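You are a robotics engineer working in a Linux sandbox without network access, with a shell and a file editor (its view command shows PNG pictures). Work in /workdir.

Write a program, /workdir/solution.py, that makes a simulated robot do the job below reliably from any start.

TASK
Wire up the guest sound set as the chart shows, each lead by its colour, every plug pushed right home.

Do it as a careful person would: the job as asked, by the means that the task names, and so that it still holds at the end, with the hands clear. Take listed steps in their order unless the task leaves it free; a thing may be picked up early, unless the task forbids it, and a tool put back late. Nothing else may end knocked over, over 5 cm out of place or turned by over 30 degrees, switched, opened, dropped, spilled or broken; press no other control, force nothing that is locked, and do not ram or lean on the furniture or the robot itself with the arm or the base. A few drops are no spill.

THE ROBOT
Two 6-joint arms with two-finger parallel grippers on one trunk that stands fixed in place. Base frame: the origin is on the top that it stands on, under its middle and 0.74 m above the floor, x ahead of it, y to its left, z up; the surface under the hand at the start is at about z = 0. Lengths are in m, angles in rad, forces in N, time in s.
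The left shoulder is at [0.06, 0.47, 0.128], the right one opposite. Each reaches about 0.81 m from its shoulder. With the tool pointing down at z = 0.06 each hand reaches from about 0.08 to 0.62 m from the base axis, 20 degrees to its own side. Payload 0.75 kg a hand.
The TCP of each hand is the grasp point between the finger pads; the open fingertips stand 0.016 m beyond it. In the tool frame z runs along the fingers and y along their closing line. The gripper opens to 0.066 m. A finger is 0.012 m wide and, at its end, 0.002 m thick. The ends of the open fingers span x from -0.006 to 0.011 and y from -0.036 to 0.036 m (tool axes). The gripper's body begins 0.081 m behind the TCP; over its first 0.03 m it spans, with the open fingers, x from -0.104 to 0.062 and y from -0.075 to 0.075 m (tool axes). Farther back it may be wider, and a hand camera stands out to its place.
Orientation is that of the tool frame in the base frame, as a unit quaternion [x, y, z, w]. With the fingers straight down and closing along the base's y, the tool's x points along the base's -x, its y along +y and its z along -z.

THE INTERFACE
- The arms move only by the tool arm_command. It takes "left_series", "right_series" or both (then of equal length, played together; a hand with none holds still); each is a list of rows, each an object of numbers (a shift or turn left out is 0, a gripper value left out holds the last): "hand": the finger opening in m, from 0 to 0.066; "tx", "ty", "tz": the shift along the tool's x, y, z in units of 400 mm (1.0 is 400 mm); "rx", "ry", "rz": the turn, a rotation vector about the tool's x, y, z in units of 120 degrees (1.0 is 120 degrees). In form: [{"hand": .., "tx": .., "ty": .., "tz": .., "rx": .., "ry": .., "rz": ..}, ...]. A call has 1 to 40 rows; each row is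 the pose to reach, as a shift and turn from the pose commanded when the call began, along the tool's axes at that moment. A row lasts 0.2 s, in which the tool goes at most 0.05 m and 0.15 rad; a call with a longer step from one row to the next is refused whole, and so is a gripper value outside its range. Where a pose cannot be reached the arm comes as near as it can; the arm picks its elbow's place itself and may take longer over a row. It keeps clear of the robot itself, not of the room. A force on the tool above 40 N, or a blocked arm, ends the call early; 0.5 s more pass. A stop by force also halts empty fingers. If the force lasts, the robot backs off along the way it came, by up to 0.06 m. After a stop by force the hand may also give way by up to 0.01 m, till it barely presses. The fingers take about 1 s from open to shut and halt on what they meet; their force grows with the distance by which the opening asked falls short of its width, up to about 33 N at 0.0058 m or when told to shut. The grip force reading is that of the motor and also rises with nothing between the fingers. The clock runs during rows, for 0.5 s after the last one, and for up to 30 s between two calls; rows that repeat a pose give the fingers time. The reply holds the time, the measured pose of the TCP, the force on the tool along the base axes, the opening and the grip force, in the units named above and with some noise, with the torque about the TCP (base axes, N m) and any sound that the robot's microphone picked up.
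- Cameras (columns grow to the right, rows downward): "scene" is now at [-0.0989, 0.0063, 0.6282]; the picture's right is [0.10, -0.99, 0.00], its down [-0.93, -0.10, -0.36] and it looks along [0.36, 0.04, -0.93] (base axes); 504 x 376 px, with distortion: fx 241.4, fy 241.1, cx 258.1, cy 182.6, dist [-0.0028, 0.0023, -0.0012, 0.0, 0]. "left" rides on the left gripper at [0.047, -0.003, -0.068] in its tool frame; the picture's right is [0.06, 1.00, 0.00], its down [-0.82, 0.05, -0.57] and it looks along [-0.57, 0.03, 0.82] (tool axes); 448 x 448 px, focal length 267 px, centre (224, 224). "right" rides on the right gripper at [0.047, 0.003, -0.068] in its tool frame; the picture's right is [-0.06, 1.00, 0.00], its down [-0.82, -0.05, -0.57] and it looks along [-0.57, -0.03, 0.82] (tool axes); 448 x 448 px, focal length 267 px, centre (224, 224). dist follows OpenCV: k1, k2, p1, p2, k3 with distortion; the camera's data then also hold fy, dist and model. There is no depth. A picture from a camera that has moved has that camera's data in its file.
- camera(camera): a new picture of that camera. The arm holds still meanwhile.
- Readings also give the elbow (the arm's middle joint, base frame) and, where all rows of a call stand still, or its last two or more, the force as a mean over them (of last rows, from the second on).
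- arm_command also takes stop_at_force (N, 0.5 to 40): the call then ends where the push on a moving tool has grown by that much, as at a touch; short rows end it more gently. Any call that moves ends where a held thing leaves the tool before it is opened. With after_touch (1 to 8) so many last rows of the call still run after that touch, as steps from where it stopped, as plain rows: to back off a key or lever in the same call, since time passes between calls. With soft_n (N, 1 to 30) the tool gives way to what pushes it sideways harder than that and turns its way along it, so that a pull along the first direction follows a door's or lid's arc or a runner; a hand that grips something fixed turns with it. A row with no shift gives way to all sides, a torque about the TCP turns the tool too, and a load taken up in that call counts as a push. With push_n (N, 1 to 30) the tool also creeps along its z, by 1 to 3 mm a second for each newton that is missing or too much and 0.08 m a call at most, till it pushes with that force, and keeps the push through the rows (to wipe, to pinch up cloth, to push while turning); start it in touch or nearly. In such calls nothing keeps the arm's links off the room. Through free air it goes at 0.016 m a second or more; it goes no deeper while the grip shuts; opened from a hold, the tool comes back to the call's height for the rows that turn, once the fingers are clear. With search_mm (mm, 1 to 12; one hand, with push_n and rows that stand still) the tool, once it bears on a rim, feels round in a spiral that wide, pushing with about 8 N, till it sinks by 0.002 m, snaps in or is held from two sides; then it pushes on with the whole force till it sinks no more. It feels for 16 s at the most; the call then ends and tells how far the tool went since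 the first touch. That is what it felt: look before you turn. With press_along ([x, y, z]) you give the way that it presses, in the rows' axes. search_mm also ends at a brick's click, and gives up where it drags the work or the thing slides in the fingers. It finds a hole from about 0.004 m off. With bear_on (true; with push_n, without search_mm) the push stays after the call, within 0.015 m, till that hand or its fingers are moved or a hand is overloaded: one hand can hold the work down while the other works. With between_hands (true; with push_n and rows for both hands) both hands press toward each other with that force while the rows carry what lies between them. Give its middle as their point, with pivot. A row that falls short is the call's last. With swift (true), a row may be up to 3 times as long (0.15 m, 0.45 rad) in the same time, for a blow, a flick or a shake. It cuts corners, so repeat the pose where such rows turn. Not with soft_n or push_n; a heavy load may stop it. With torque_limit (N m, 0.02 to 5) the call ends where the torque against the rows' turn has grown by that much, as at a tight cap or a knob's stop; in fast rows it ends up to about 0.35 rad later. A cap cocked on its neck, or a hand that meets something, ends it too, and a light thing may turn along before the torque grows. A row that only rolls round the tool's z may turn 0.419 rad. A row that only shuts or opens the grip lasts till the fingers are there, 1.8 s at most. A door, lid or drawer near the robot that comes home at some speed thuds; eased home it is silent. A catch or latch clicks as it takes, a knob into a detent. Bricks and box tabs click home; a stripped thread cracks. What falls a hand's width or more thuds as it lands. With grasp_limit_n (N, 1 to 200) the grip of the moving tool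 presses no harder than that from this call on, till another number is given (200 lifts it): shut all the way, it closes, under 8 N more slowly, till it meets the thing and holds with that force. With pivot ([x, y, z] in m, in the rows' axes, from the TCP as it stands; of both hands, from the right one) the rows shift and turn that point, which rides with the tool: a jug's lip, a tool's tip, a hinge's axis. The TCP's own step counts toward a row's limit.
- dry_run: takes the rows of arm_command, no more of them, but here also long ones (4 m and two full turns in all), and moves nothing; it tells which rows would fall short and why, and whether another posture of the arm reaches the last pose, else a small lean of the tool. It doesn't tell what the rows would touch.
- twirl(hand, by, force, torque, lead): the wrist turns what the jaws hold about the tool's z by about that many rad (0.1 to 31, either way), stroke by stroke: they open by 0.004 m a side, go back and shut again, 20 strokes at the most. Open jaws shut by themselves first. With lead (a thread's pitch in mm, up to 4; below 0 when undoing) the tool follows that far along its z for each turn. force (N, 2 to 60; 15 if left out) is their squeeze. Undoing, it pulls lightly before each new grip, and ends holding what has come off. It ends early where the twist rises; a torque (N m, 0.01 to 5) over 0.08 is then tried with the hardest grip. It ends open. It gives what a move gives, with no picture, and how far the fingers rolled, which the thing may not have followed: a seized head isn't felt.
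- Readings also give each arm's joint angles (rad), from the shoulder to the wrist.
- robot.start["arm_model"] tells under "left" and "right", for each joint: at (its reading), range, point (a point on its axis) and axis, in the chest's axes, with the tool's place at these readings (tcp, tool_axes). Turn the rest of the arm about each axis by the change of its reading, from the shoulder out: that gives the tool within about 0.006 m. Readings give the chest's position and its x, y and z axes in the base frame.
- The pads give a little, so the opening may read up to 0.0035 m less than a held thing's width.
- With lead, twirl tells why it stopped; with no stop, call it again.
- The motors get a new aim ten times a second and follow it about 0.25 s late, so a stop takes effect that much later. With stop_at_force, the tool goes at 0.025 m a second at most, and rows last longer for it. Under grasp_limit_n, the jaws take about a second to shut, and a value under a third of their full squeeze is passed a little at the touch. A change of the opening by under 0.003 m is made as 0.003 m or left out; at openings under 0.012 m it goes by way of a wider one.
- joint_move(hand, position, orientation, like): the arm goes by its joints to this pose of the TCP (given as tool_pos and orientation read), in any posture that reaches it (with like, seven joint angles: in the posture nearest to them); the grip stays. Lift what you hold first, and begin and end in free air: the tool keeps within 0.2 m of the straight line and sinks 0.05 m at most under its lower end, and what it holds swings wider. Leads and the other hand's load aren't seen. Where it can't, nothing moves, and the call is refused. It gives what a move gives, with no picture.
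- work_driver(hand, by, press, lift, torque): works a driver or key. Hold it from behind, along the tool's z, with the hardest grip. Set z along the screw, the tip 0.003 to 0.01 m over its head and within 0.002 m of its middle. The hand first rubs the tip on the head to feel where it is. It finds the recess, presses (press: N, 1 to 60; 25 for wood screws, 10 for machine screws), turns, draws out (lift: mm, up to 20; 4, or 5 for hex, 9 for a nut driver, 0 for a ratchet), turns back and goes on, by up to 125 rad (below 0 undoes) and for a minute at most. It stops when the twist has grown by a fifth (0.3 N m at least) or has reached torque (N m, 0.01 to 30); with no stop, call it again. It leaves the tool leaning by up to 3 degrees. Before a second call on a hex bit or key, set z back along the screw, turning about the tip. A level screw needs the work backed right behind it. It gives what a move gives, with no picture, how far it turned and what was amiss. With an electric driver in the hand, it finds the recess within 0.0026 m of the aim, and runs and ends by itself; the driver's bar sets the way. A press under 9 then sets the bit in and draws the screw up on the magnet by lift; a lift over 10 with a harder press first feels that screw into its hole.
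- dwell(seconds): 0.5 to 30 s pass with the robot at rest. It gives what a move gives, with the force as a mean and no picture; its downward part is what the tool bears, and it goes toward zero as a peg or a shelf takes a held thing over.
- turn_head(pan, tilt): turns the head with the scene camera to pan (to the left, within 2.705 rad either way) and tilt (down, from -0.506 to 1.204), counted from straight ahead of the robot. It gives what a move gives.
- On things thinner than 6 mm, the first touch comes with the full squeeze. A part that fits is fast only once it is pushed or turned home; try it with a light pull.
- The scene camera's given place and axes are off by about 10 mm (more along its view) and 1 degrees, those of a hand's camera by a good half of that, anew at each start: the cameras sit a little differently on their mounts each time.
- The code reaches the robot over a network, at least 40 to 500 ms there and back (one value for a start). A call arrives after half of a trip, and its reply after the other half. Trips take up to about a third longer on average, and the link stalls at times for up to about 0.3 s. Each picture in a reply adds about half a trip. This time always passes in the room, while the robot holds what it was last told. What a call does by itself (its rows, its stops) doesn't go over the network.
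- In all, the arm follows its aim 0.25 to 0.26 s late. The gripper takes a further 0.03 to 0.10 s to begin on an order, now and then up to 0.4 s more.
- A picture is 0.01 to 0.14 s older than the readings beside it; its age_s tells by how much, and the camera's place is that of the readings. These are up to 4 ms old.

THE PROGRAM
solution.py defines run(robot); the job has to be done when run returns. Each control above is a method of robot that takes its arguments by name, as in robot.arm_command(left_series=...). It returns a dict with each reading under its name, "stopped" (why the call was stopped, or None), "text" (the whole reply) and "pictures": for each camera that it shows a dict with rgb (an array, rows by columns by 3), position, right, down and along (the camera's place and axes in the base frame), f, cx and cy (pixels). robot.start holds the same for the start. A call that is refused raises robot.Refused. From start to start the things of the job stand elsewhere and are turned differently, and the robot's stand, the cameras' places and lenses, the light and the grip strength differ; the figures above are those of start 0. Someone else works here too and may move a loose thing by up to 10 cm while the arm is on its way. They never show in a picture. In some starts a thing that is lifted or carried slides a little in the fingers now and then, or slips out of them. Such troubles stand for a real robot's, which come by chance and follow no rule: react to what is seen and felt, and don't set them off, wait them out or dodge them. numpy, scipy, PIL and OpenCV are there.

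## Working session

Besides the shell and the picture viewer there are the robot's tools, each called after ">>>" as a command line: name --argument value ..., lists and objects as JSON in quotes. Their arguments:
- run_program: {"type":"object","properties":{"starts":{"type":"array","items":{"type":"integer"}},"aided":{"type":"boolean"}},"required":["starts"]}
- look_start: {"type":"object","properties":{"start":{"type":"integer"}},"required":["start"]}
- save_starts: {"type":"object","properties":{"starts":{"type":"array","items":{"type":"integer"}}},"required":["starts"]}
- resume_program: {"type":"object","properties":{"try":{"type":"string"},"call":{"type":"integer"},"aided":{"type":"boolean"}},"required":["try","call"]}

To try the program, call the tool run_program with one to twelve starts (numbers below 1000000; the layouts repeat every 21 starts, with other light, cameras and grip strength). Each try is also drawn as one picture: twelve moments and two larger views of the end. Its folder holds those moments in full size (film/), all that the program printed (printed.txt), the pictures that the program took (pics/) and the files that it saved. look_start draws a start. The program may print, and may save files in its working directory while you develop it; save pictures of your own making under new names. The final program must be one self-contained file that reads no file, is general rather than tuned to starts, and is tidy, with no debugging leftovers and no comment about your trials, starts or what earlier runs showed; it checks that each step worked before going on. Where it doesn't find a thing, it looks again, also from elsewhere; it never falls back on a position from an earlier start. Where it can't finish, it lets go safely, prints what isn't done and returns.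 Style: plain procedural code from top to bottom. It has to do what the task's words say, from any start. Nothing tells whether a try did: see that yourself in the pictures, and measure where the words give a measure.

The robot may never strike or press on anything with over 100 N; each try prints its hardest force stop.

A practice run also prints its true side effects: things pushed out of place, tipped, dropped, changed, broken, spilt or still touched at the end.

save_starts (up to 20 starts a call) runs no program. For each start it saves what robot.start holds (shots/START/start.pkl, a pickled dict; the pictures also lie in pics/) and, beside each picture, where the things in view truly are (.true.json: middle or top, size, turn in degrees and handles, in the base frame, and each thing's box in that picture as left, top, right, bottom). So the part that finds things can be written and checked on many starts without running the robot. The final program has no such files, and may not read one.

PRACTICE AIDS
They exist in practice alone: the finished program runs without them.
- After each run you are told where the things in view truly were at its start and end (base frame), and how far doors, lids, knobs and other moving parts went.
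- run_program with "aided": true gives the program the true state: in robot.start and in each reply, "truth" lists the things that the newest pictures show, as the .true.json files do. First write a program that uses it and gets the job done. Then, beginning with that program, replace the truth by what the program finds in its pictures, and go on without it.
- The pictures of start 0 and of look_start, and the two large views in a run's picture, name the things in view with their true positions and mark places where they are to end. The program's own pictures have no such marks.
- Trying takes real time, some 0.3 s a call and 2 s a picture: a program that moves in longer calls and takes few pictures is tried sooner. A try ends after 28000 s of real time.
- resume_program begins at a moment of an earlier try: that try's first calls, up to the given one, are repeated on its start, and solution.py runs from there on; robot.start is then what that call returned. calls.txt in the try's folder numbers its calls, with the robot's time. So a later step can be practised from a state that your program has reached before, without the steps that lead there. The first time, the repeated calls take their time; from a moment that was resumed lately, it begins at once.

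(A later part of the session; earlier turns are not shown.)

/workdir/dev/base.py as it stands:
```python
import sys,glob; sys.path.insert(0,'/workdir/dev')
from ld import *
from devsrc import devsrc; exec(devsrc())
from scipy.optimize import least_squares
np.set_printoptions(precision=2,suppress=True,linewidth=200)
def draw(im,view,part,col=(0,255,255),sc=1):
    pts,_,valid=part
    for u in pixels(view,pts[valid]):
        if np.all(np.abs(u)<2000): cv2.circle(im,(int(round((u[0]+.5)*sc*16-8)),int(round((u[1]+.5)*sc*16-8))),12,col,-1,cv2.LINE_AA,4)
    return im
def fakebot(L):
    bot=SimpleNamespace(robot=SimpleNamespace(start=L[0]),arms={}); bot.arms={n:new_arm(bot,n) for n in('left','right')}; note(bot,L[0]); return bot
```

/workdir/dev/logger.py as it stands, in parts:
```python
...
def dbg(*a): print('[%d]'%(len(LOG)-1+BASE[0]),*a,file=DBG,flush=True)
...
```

View /workdir/runs/034_start2437/film.png

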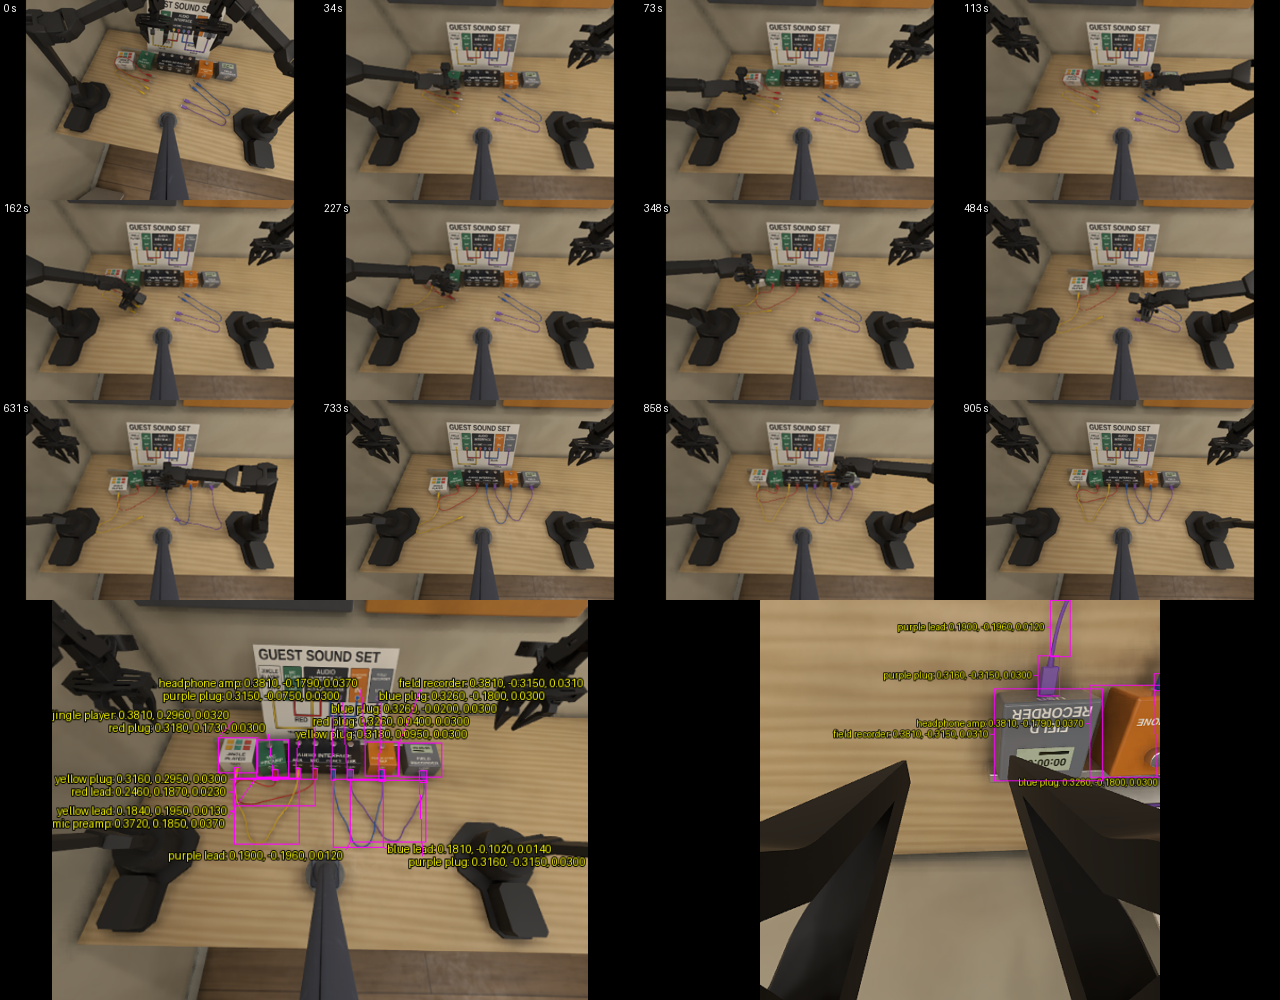

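```bash
cd /workdir; awk -F'[][]' '($2>=210 && $2<=233) || ($2>=440 && $2<=545)' runs/034_start2437/dbg.txt | grep -v "push\|watch\|back" | cut -c1-200; python3 dev/show.py 034_start2437 3 1 168-233
```

```text
[210] see_box audio interface True ((48, 57), (26, 26), (0, 0)) 1.0 [326.1   6.8  -0.9]
[210] INSPECT red audio interface True out -0.3 (66, 66) [] []
[210] CONNECT yellow audio interface
[212] see_box audio interface True ((61, 67), (35, 35), (12, 12)) 0.8 [326.    6.8  -0.8]
[212] INSPECT yellow audio interface False out 10.8 (6, 66) [] []
[214]  find [('1.30', '[328.5 305.5   5.9] h15 p0'), ('1.25', '[152.5 186.2   5.9] h-83 p0'), ('0.81', '[271.6 285.3   5.9] h-157 p0'), ('0.71', '[139.1 245.6   5.9] h105 p0')]
[214]   lying [326.8 304.2  16.2] h15 p2 (63, 67)
[214]   lying [150.7 185.4   3.1] h-82 p-1 (46, 46)
[214] SEEK yellow audio interface [326.8 304.2  16.2] h15 p2
[214]   grasp firm st -23 gap 18 tilt 15 lean 6 floor 0.3 turn 0 cords 0
[217]   lying [319.7 301.5  28.3] h15 p5 (67, 67)
[217]   grasp firm st -19 gap 26 tilt 15 lean 0 floor 0.3 turn 0 cords 130
[219]   lying [319.2 301.3  29.5] h16 p3 (65, 65)
[222]   settled [ 3.6 -3.4  5.2] [ 0.5  0.7 -2.4]
[223]   closed st -15.2 dep -0.6 tilt 12.3 yaw -0.0 roll 0.0 gap 10.9
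[225]   HELD st -14.0 dep -0.9 tilt 24.0 yaw 0.3 roll -0.0 gap 10.5 False
[226] STOP stopped in row 8 (left hand): the held thing left the tool; the commanded pose is now the measured one
[226] TROUBLE in travel the left arm was stopped on its way
[226] RECOVER the left arm was stopped on its way
[228] CONNECT yellow audio interface
[230] see_box audio interface True ((59, 65), (34, 34), (12, 12)) 0.4 [325.9   6.8  -0.7]
[230] INSPECT yellow audio interface False out 10.7 (6, 66) [] []
[232]  find [('1.14', '[253.5 272.3   5.9] h15 p0'), ('0.73', '[126.8 175.8   5.9] h113 p0'), ('0.69', '[ 71.6 335.4   5.9] h105 p0'), ('0.67', '[197.5 248.9   5.9] h-150 p0')]
[232]   lying [250.3 271.7  13.1] h18 p-0 (56, 66)
[232] SEEK yellow audio interface [250.3 271.7  13.1] h18 p-0
[232]   grasp firm st -19 gap 26 tilt 15 lean 0 floor 0.3 turn 0 cords 0
[440] see_box audio interface True ((52, 61), (18, 18), (0, 0)) 1.6 [325.8   7.4  -0.8]
[440] INSPECT purple audio interface True out 0.4 (62, 62) [] []
[440] CONNECT yellow jingle player
[443] see_box jingle player False ((28, 61), (0, 17), (0, 0)) 2.8 [326.2 331.4  -0.7]
[445] see_box jingle player False ((37, 49), (7, 15), (0, 0)) 4.2 [326.2 331.4  -0.7]
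[450] see_box jingle player True ((62, 62), (4, 16), (0, 0)) 0.9 [260.2 279.1   2.4]
[450] INSPECT yellow jingle player True out 1.6 (66, 66) [] []
[450] SEAT jingle player
[466]   relaxed [-1.8  1.7 -0.2] [  2.   0.   0. -11.  -2.  13.] [321.5 277.1  36.5]
[469] see_box jingle player True ((61, 61), (14, 16), (0, 0)) 1.4 [326.6 291.3  -0.5]
[471] see_box jingle player True ((55, 55), (13, 17), (0, 0)) 0.8 [326.7 291.4  -0.6]
[471] INSPECT yellow jingle player True out 1.2 (66, 66) [] []
[471] CONNECT red mic preamp
[473] see_box mic preamp False ((27, 62), (0, 15), (0, 0)) 1.9 [327.3 199.4  -0.9]
[475] see_box mic preamp True ((56, 58), (14, 14), (0, 0)) 4.7 [318.9 170.5  12.2]
[475] INSPECT red mic preamp True out -0.3 (65, 65) [] []
[475] CONNECT red audio interface
[477] see_box audio interface True ((44, 53), (26, 26), (0, 0)) 0.9 [326.1   7.2  -0.8]
[477] INSPECT red audio interface True out -0.2 (66, 66) [] []
[477] CONNECT yellow audio interface
[479] see_box audio interface True ((54, 61), (34, 34), (12, 12)) 0.9 [326.    7.2  -0.8]
[479] INSPECT yellow audio interface False out 11.1 (5, 66) [] []
[481]  find [('0.72', '[ 68.  336.1   5.9] h90 p0'), ('0.69', '[249.  284.2   5.9] h-15 p0'), ('0.67', '[ 63.  249.2   5.9] h-97 p0'), ('0.67', '[164.5 306.9   5.9] h165 p0')]
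[484]  find [('1.23', '[112.7 116.4   5.9] h-67 p0'), ('0.78', '[191.1 298.7   5.9] h172 p0'), ('0.77', '[258.4 290.3   5.9] h-8 p0'), ('0.72', '[ 92.6 173.3   5.9] h105 p0')]
[484]   lying [114.1 116.4   2.6] h-64 p-2 (65, 65)
[484]   lying None (13, 47)
[484]   lying None (27, 66)
[484]   lying None (0, 66)
[484] SEEK yellow audio interface [114.1 116.4   2.6] h-64 p-2
[484]   grasp firm st -19 gap 26 tilt 15 lean 0 floor 0.3 turn 0 cords 0
[486]   lying [116.6 120.6   4.4] h-64 p2 (65, 65)
[486]   grasp firm st -19 gap 26 tilt 15 lean 0 floor 0.3 turn 0 cords 0
[488]   lying [116.2 121.2   5.1] h-64 p1 (66, 66)
[489]   settled [ 0.9 -0.6  0.5] [ 0.4 -0.3  2.7]
[490]   closed st -17.0 dep 3.9 tilt 14.1 yaw 0.0 roll 0.0 gap 10.5
[492]   HELD st -16.8 dep 5.4 tilt 14.9 yaw 0.1 roll 0.0 gap 10.5 True
[511] HEARD snap
[512]   relaxed [-2.2  6.5 -2.7] [ 0.  0.  0.  2. -1.  2.] [312.3  91.9  42.4]
[512]   THRUST True
[516] see_box audio interface True ((53, 60), (27, 27), (0, 0)) 0.8 [325.8   7.3  -0.7]
[516] INSPECT yellow audio interface True out -0.5 (66, 66) [] []
[516] CONNECT purple field recorder
[519] see_box field recorder True ((49, 56), (3, 3), (0, 0)) 0.7 [ 320.4 -316.6   -0.1]
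[519] INSPECT purple field recorder True out 0.3 (62, 62) [] []
[519] CONNECT blue headphone amp
[521] see_box headphone amp True ((62, 71), (14, 14), (0, 0)) 1.2 [ 322.4 -181.2   -0.5]
[521] INSPECT blue headphone amp True out -0.5 (63, 63) [] []
[521] CONNECT blue audio interface
[523] see_box audio interface True ((48, 59), (25, 25), (0, 0)) 1.2 [325.8   7.4  -0.7]
[523] INSPECT blue audio interface True out -0.0 (63, 63) [] []
[523] CONNECT purple audio interface
[525] see_box audio interface True ((50, 60), (12, 12), (0, 0)) 0.6 [325.8   7.4  -0.7]
[525] INSPECT purple audio interface True out 0.6 (62, 62) [] []
[525] CONNECT yellow jingle player
[528] see_box jingle player True ((55, 55), (11, 18), (0, 0)) 0.7 [326.3 292.9  -0.5]
[528] INSPECT yellow jingle player True out 1.1 (66, 66) [] []
[528] CONNECT red mic preamp
[530] see_box mic preamp True ((64, 71), (14, 14), (0, 0)) 0.7 [318.8 171.2  12.7]
[530] INSPECT red mic preamp True out -0.4 (66, 66) [] []
[530] CONNECT red audio interface
[532] see_box audio interface True ((48, 56), (22, 22), (0, 0)) 1.1 [325.7   7.5  -0.6]
[532] INSPECT red audio interface True out -0.1 (66, 66) [] []
[532] CONNECT yellow audio interface
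[534] see_box audio interface True ((55, 62), (25, 25), (0, 0)) 0.8 [325.6   7.5  -0.6]
[534] INSPECT yellow audio interface True out -0.4 (66, 66) [] []
[534] CONNECT purple field recorder
[537] see_box field recorder True ((57, 64), (4, 4), (0, 0)) 0.6 [ 320.5 -316.8   -0.2]
[537] INSPECT purple field recorder True out 0.2 (62, 62) [] []
[537] CONNECT blue headphone amp
[539] see_box headphone amp True ((62, 70), (14, 14), (0, 0)) 1.0 [ 322.4 -181.6   -0.6]
[539] INSPECT blue headphone amp True out -0.4 (63, 63) [] []
[539] CONNECT blue audio interface
[541] see_box audio interface True ((47, 59), (23, 23), (0, 0)) 1.0 [325.8   7.6  -0.6]
[541] INSPECT blue audio interface True out -0.0 (63, 63) [] []
[541] CONNECT purple audio interface
[543] see_box audio interface True ((49, 59), (11, 11), (0, 0)) 0.6 [325.8   7.6  -0.6]
[543] INSPECT purple audio interface True out 0.6 (62, 62) [] []
```

View /workdir/view/m.png

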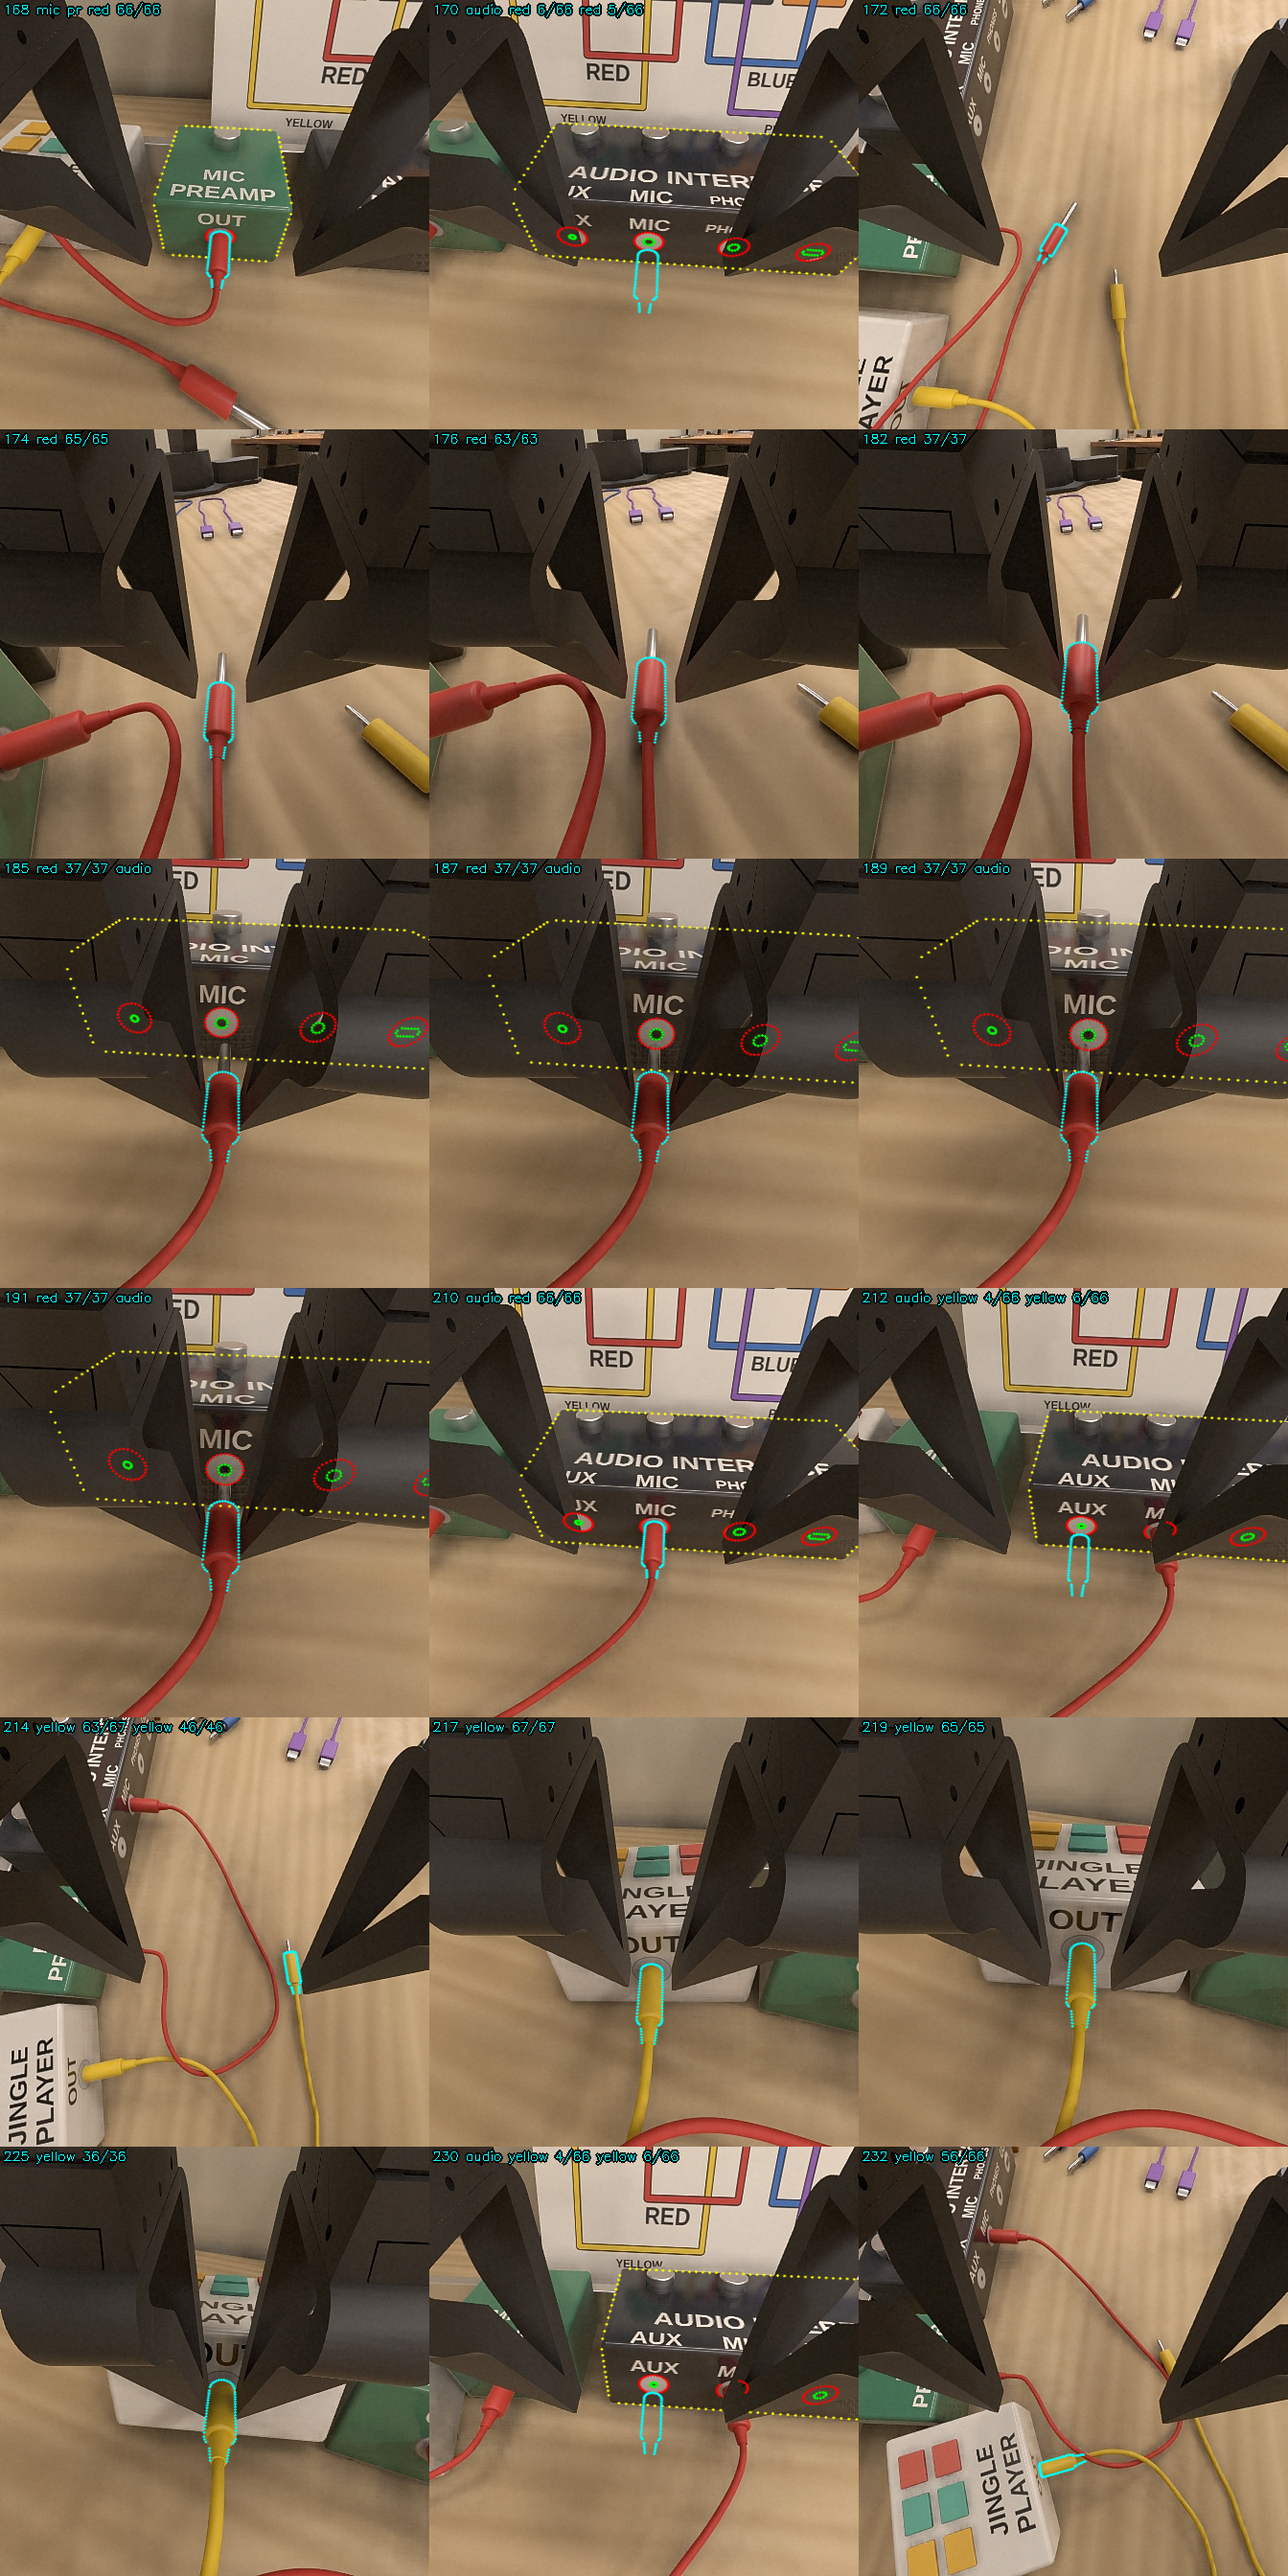

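```bash
cd /workdir; python3 - <<'E'
import glob,re,collections,numpy as np
D=collections.defaultdict(list); Z=[[],[],[]]
for f in sorted(glob.glob('runs/02[678]*/dbg.txt')+glob.glob('runs/03[134]*/dbg.txt')):
    k=0
    for l in open(f):
        m=re.search(r'INSPECT (\w+) (\w+).* True out (\S+) ',l)
        if m: D[m.group(1),m.group(2)].append(float(m.group(3)))
        m=re.search(r'SEEK .*\[\s*(\S+)\s+(\S+)\s+(\S+)\s*\]',l)
        if m: Z[0].append((float(m.group(3)),f[5:-8],l.split()[0])); k=1
        m=re.search(r'lying \[\s*(\S+)\s+(\S+)\s+(\S+)\s*\]',l)
        if m and k in(1,2): Z[k].append((float(m.group(3)),f[5:-8],l.split()[0])); k+=1
        if ' find ' in l: k=0
for k,v in D.items():
    v=np.array(v); print(k,len(v),'median %.2f'%np.median(v),'pct',np.percentile(v,[1,10,90,97]).round(2),'top',np.sort(v)[-6:])
for z in Z: z.sort(reverse=True); print(len(z),np.percentile([a[0] for a in z],[1,50,95]).round(1),z[:12])
E
awk -F'[][]' '($2>=388 && $2<=484)' runs/034_start1413/dbg.txt | grep -v "watch\|back\|lying\|find" | cut -c1-130 | sed -E 's/pad \[[^]]*\] rot \[[^]]*\]//'
```

```text
('red', 'mic') 129 median -0.40 pct [-0.8  -0.7   0.3   0.83] top [0.7 0.8 1.  1.6 1.6 1.8]
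('red', 'audio') 127 median -0.20 pct [-0.67 -0.5   0.24  0.7 ] top [0.5 0.7 0.7 0.8 0.8 0.9]
('yellow', 'jingle') 127 median -0.60 pct [-2.2 -1.   0.   1.2] top [1.1 1.2 1.2 1.6 3.4 6. ]
('yellow', 'audio') 121 median -0.30 pct [-0.6 -0.5 -0.1  0. ] top [-0.  -0.  -0.  -0.   0.1  0.1]
('blue', 'headphone') 124 median -0.40 pct [-0.8 -0.7  0.2  0.5] top [0.5 0.5 0.5 0.7 0.7 0.7]
('blue', 'audio') 126 median -0.20 pct [-0.5  -0.4   0.    0.52] top [0.3 0.5 0.6 0.7 0.8 0.9]
('purple', 'field') 128 median 0.20 pct [-0.3  -0.1   0.6   0.94] top [0.8 0.9 1.1 1.2 1.3 1.4]
('purple', 'audio') 127 median 0.20 pct [-0.2  -0.1   0.4   0.52] top [0.5 0.5 0.6 0.6 0.6 1.4]
679 [-0.5  2.8  5.5] [(16.9, '034_start2437', '[249]'), (16.2, '034_start2437', '[214]'), (14.6, '034_start2437', '[265]'), (13.1, '034_start2437', '[232]'), (8.1, '034_start1413', '[423]'), (7.4, '027_start40', '[388]'), (6.7, '026_start40', '[219]'), (6.6, '027_start37', '[138]'), (6.3, '033_start807', '[307]'), (6.3, '033_start807', '[189]'), (6.3, '026_start37', '[96]'), (6.2, '034_start1716', '[177]')]
676 [-0.1  5.4  7.7] [(28.5, '034_start2437', '[252]'), (28.3, '034_start2437', '[217]'), (28.1, '034_start2437', '[268]'), (25.9, '034_start2437', '[235]'), (9.2, '027_start16', '[136]'), (8.6, '033_start403', '[138]'), (8.6, '031_start19', '[480]'), (8.6, '027_start14', '[141]'), (8.6, '026_start37', '[98]'), (8.5, '033_start908', '[309]'), (8.5, '033_start100', '[295]'), (8.5, '026_start35', '[102]')]
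676 [0.8 5.7 7.8] [(29.5, '034_start2437', '[219]'), (29.3, '034_start2437', '[254]'), (29.1, '034_start2437', '[270]'), (26.8, '034_start2437', '[237]'), (9.2, '033_start100', '[297]'), (8.9, '034_start2219', '[357]'), (8.9, '033_start403', '[140]'), (8.7, '027_start3', '[308]'), (8.6, '027_start16', '[138]'), (8.5, '034_start1918', '[133]'), (8.5, '031_start19', '[482]'), (8.5, '026_start24', '[306]')]
[392]     push 0 tip [-1.5  0.4  0.7]  F [ -4.2 -12.3  -0.4]
[393]     push 0 tip [ 0.2  0.2 -0.5]  F [-3.5 -9.6  0.3]
[394]     push 1 tip [ 0.9  0.6 -0.1]  F [-4.1 -7.9  1.3]
[395]     push 3 tip [9.2 0.  0.7]  F [ -4.3 -11.3  -1. ]
[396]     push 0 tip [9.9 1.2 1.1]  F [ -5.8 -14.2   1.2]
[397]     push 2 tip [11.2  1.5  1.5]  F [ -7.6 -13.5  -0.2]
[398]     push 4 tip [11.1  1.2  0.5]  F [ -8.3 -11.6   0.8]
[399]     push 7 tip [17.3  1.5  0.8]  F [-6.6  3.2  2.4]
[400]     push 2 tip [17.4  1.6  1.1]  F [ -8.9 -12.1   1.7]
[401]     push 5 tip [17.3  2.2  1.1]  F [-11.  -10.7   1.4]
[402]     push 8 tip [18.5  1.8  0.8]  F [-12.5 -11.    0.5]
[403]     push 10 tip [19.   2.3  1. ]  F [-13.3  -0.3   4. ]
[404]     push 12 tip [18.9  2.3  1. ]  F [-12.    7.2   8.3]
[405]     push 15 tip [19.5  2.5  0.3]  F [-23.3 -16.9   2.5]
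[406] STOP stopped in row 2 (right hand): the arm was blocked; the commanded pose is now the measured one
[406]     push 18 tip [21.3  1.2  1.2]  F [ -3.3 -12.9  -3.5]
[407]   relaxed [ -3.6 -11.9  -2.8] [ 0.  0.  3. -2. -2.  0.] [307.1  82.4  43.3]
[407]   THRUST False
[409]     push 0 tip [19.2 -0.1 -0.2]  F [-0.3  5.4  6.8]
[410]     push 3 tip [19.3  0.3 -0.1]  F [-4.2  0.2  4.8]
[411]     push 6 tip [19.4  0.7  0.5]  F [-7.3  5.1  4.9]
[412]     push 9 tip [18.1  0.7 -1.1]  F [-9.2  7.1  6.9]
[413]     push 13 tip [18.6  1.1 -0.8]  F [-19.7 -13.7   0.3]
[414] HEARD snap
[414]     push 16 tip [29.3  0.4  1.5]  F [-15.1   1.5   1.3]
[415]   relaxed [3.4 9.  5.2] [  0.   9. -21.   0.  12.  -4.] [316.7  81.4  41.4]
[415]   THRUST True
[419] see_box audio interface True ((51, 65), (36, 36), (0, 0)) 1.6 [332.2 112.4   0.6]
[419] INSPECT blue audio interface True out -0.1 (65, 65) [] []
[419] CONNECT purple audio interface
[421] see_box audio interface True ((55, 63), (35, 35), (16, 16)) 0.9 [332.  112.4   0.4]
[421] INSPECT purple audio interface False out 4.5 (0, 62) [] []
[423] SEEK purple audio interface [111.1  31.2   8.1] h87 p1
[423]   grasp firm st -19 gap 24 tilt 15 lean 6 floor 0.3 turn 0 cords 0
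[425]   grasp firm st -19 gap 24 tilt 15 lean 6 floor 0.3 turn 0 cords 660
[429]   settled [ 0.9 -0.4  0.3] [ 0.6 -3.7  2.4]
[430]   closed st -18.7 dep 2.2 tilt 14.3 yaw 0.0 roll 0.0 gap 17.3
[432]   HELD st -19.0 dep 3.2 tilt 14.2 yaw -1.0 roll 2.0 gap 17.3 True
[445]     push 0 tip [-0.3  0.2 -0.6]  F [-3.4 -6.1  1.7]
[446]     push 2 tip [ 0.2  0.5 -0.9]  F [-5.5 -5.9 -0.2]
[447]     push 5 tip [ 1.9  0.3 -0.8]  F [-5.6 -2.1  0.7]
[448]     push 6 tip [ 2.6  0.5 -0.1]  F [-8.6 -4.8  1.1]
[449]     push 8 tip [ 2.6  0.5 -0.1]  F [-12.2  -5.3   2.3]
[450]     push 11 tip [ 4.4  0.9 -0. ]  F [-16.8 -12.3  -0.5]
[451]     push 12 tip [ 3.9  0.7 -0.2]  F [-18.9 -12.1   1. ]
[452]     push 15 tip [ 4.4  1.1 -0.8]  F [-19.1  -5.8   0.8]
[453]     push 18 tip [ 6.   1.1 -0.4]  F [-21.   -5.2   2. ]
[454]     push 19 tip [7.2 1.2 0.3]  F [-22.5  -6.9   0.7]
[455] STOP stopped in row 2 (right hand): the arm was blocked; the commanded pose is now the measured one
[455]     push 20 tip [ 7.   0.7 -0.7]  F [-0.5 -2.8 -0.7]
[456]   relaxed [-0.9 -2.7 -1. ] [0. 0. 0. 0. 0. 0.] [313.6  26.9  42.7]
[456]   THRUST False
[457] see_box audio interface False ((16, 20), (0, 0), (0, 0)) 0.7 [332.  112.4   0.4]
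[458]     push 0 tip [ 7.5  0.5 -0.4]  F [-4.7 -9.8  1.6]
[459]     push 2 tip [ 7.3  0.6 -0.5]  F [ -8.1 -10.3   1.5]
[460] HEARD snap
[460]     push 6 tip [ 7.3  0.7 -0.5]  F [-8.6 -2.5  2.4]
[461]   relaxed [-0.2 -0.2  0. ] [0. 0. 0. 0. 0. 0.] [314.1  27.4  43.3]
[461]   THRUST True
[465] see_box audio interface True ((49, 58), (13, 13), (0, 0)) 0.5 [331.9 112.4   0.4]
[465] INSPECT purple audio interface True out 1.4 (62, 62) [] []
[465] SHOVE
[467]   settled [0.9 0.6 0.2] [-2.8 -7.3  0.6]
[468]   closed st -35.4 dep 5.9 tilt 20.1 yaw 0.0 roll 0.0 gap 16.8
[469]     push 0 tip [ 8.4  0.4 -0.3]  F [-4.3 -7.1  1.5]
[470]     push 2 tip [ 8.   0.8 -1.6]  F [ -7.3 -10.9   1.2]
[471]     push 6 tip [ 8.2  1.1 -1.8]  F [-11.4 -10.4   0.3]
[472]     push 8 tip [ 9.1  1.1 -1.3]  F [-12.7  -7.7  -0.5]
[473]     push 10 tip [ 9.2  1.6 -1.2]  F [-16.5 -11.1   1.2]
[474]     push 13 tip [ 9.2  2.1 -0.7]  F [-19.4 -12.7  -0.2]
[475]     push 16 tip [10.4  2.3 -0.4]  F [-21.5  -9.3   1.2]
[476]     push 18 tip [10.6  2.3 -1.1]  F [-22.8 -10.7   1.7]
[477] STOP stopped in row 2 (right hand): the arm was blocked; the commanded pose is now the measured one
[477]     push 20 tip [12.   1.7 -0.2]  F [-1.6 -4.1  0.1]
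[478]   relaxed [-0.3 -3.5 -1. ] [0. 0. 0. 0. 0. 0.] [300.2  28.4  41.1]
[478]   THRUST False
[482] see_box audio interface True ((51, 59), (14, 14), (0, 0)) 0.7 [331.9 112.4   0.4]
[482] INSPECT purple audio interface True out 0.1 (62, 62) [] []
[482] CONNECT yellow jingle player
```

```bash
cd /workdir; awk -F'[][]' '($2>=270 && $2<=500)' runs/034_start2219/dbg.txt | grep -E "CONNECT|SEEK|grasp.*cords [1-9]|closed|HELD|PUT|TROUBLE|THRUST" | cut -c1-110; python3 dev/show.py 034_start2219 4 0.7 270-376
```

```text
[272] CONNECT purple field recorder
[277] SEEK purple field recorder [116.4  27.2   1.8] h97 p2
[284]   closed st -17.8 dep 4.0 tilt 15.3 yaw -0.0 roll 0.0 gap 16.8
[286]   HELD st -17.8 dep 4.0 tilt 15.2 yaw -0.2 roll -0.1 gap 16.8 True
[305]   THRUST True
[309] CONNECT blue headphone amp
[313] SEEK blue headphone amp [ 232.6 -113.8    2.6] h84 p-2
[315]   grasp MOVE st -19 gap 28 tilt 3 lean 0 floor 5.7 turn 0 cords 601
[319]   closed st -15.8 dep -5.6 tilt 2.6 yaw 0.0 roll 0.0 gap 12.9
[320]   HELD st -15.8 dep -5.6 tilt 2.6 yaw 0.0 roll 0.0 gap 12.9 False
[324] PUT DOWN [ 176.2 -123.4    9.6]
[326] SEEK blue headphone amp [ 169.3 -121.     3.2] h116 p-2
[328]   grasp MOVE st -19 gap 28 tilt 3 lean 0 floor 5.7 turn 0 cords 545
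[332] TROUBLE in close_on the fingers missed the blue plug
[334] CONNECT blue headphone amp
[339] SEEK blue headphone amp [ 196.  -126.7    3.1] h98 p-2
[341]   grasp MOVE st -19 gap 28 tilt 3 lean 0 floor 5.7 turn 0 cords 446
[345]   closed st -16.7 dep -6.2 tilt 2.8 yaw 0.0 roll 0.0 gap 11.5
[346] TROUBLE in grab the blue plug did not come up
[348] CONNECT blue headphone amp
[353] SEEK blue headphone amp [ 199.8 -126.3    2.8] h98 p-1
[355]   grasp MOVE st -19 gap 28 tilt 3 lean 0 floor 5.7 turn 0 cords 448
[359]   closed st -16.8 dep -5.8 tilt 2.6 yaw 0.0 roll 0.0 gap 9.8
[360] TROUBLE in grab the blue plug did not come up
[362] CONNECT blue audio interface
[367] SEEK blue audio interface [ 200.7 -122.7    3.1] h97 p-1
[369]   grasp MOVE st -19 gap 28 tilt 3 lean 0 floor 5.7 turn 0 cords 481
[373]   closed st -16.2 dep -5.5 tilt 2.8 yaw 0.0 roll 0.0 gap 7.0
[374] TROUBLE in grab the blue plug did not come up
[376] CONNECT blue audio interface
[381] SEEK blue audio interface [ 206.8 -122.     4.8] h95 p-1
[383]   grasp firm st -15 gap 20 tilt 15 lean 0 floor 0.3 turn 0 cords 467
[387]   closed st -12.9 dep 4.6 tilt 15.2 yaw -0.0 roll 0.0 gap 12.3
[389]   HELD st -13.7 dep 5.2 tilt 14.1 yaw -0.2 roll 0.0 gap 12.3 True
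[415]   THRUST True
[419] CONNECT purple audio interface
[426] SEEK purple audio interface [ 77.9 -68.3   1.6] h109 p-1
[433]   closed st -17.9 dep 3.5 tilt 15.1 yaw -0.0 roll 0.0 gap 16.8
[435]   HELD st -17.6 dep 4.2 tilt 15.5 yaw 0.1 roll -0.4 gap 16.8 True
[455]   THRUST True
[459] CONNECT yellow jingle player
[462] CONNECT red mic preamp
[464] CONNECT red audio interface
[466] CONNECT yellow audio interface
[468] CONNECT purple field recorder
[471] CONNECT blue headphone amp
[475] SEEK blue headphone amp [170.4  -8.6   3.7] h138 p-3
[477]   grasp firm st -19 gap 28 tilt 15 lean 0 floor 0.3 turn 0 cords 4
[483]   closed st -17.0 dep 4.5 tilt 15.3 yaw -0.0 roll 0.0 gap 12.6
[485]   HELD st -16.8 dep 5.9 tilt 15.7 yaw -0.5 roll -0.0 gap 12.6 True
[488] TROUBLE in steer the blue plug has slid in the fingers
[492] PUT DOWN [ 222.7 -292.5   20.5]
[492] CONNECT blue headphone amp
[496] SEEK blue headphone amp [ 227.  -284.1    4.8] h6 p-2
[498]   grasp firm st -19 gap 28 tilt 15 lean 0 floor 0.3 turn 0 cords 319
```

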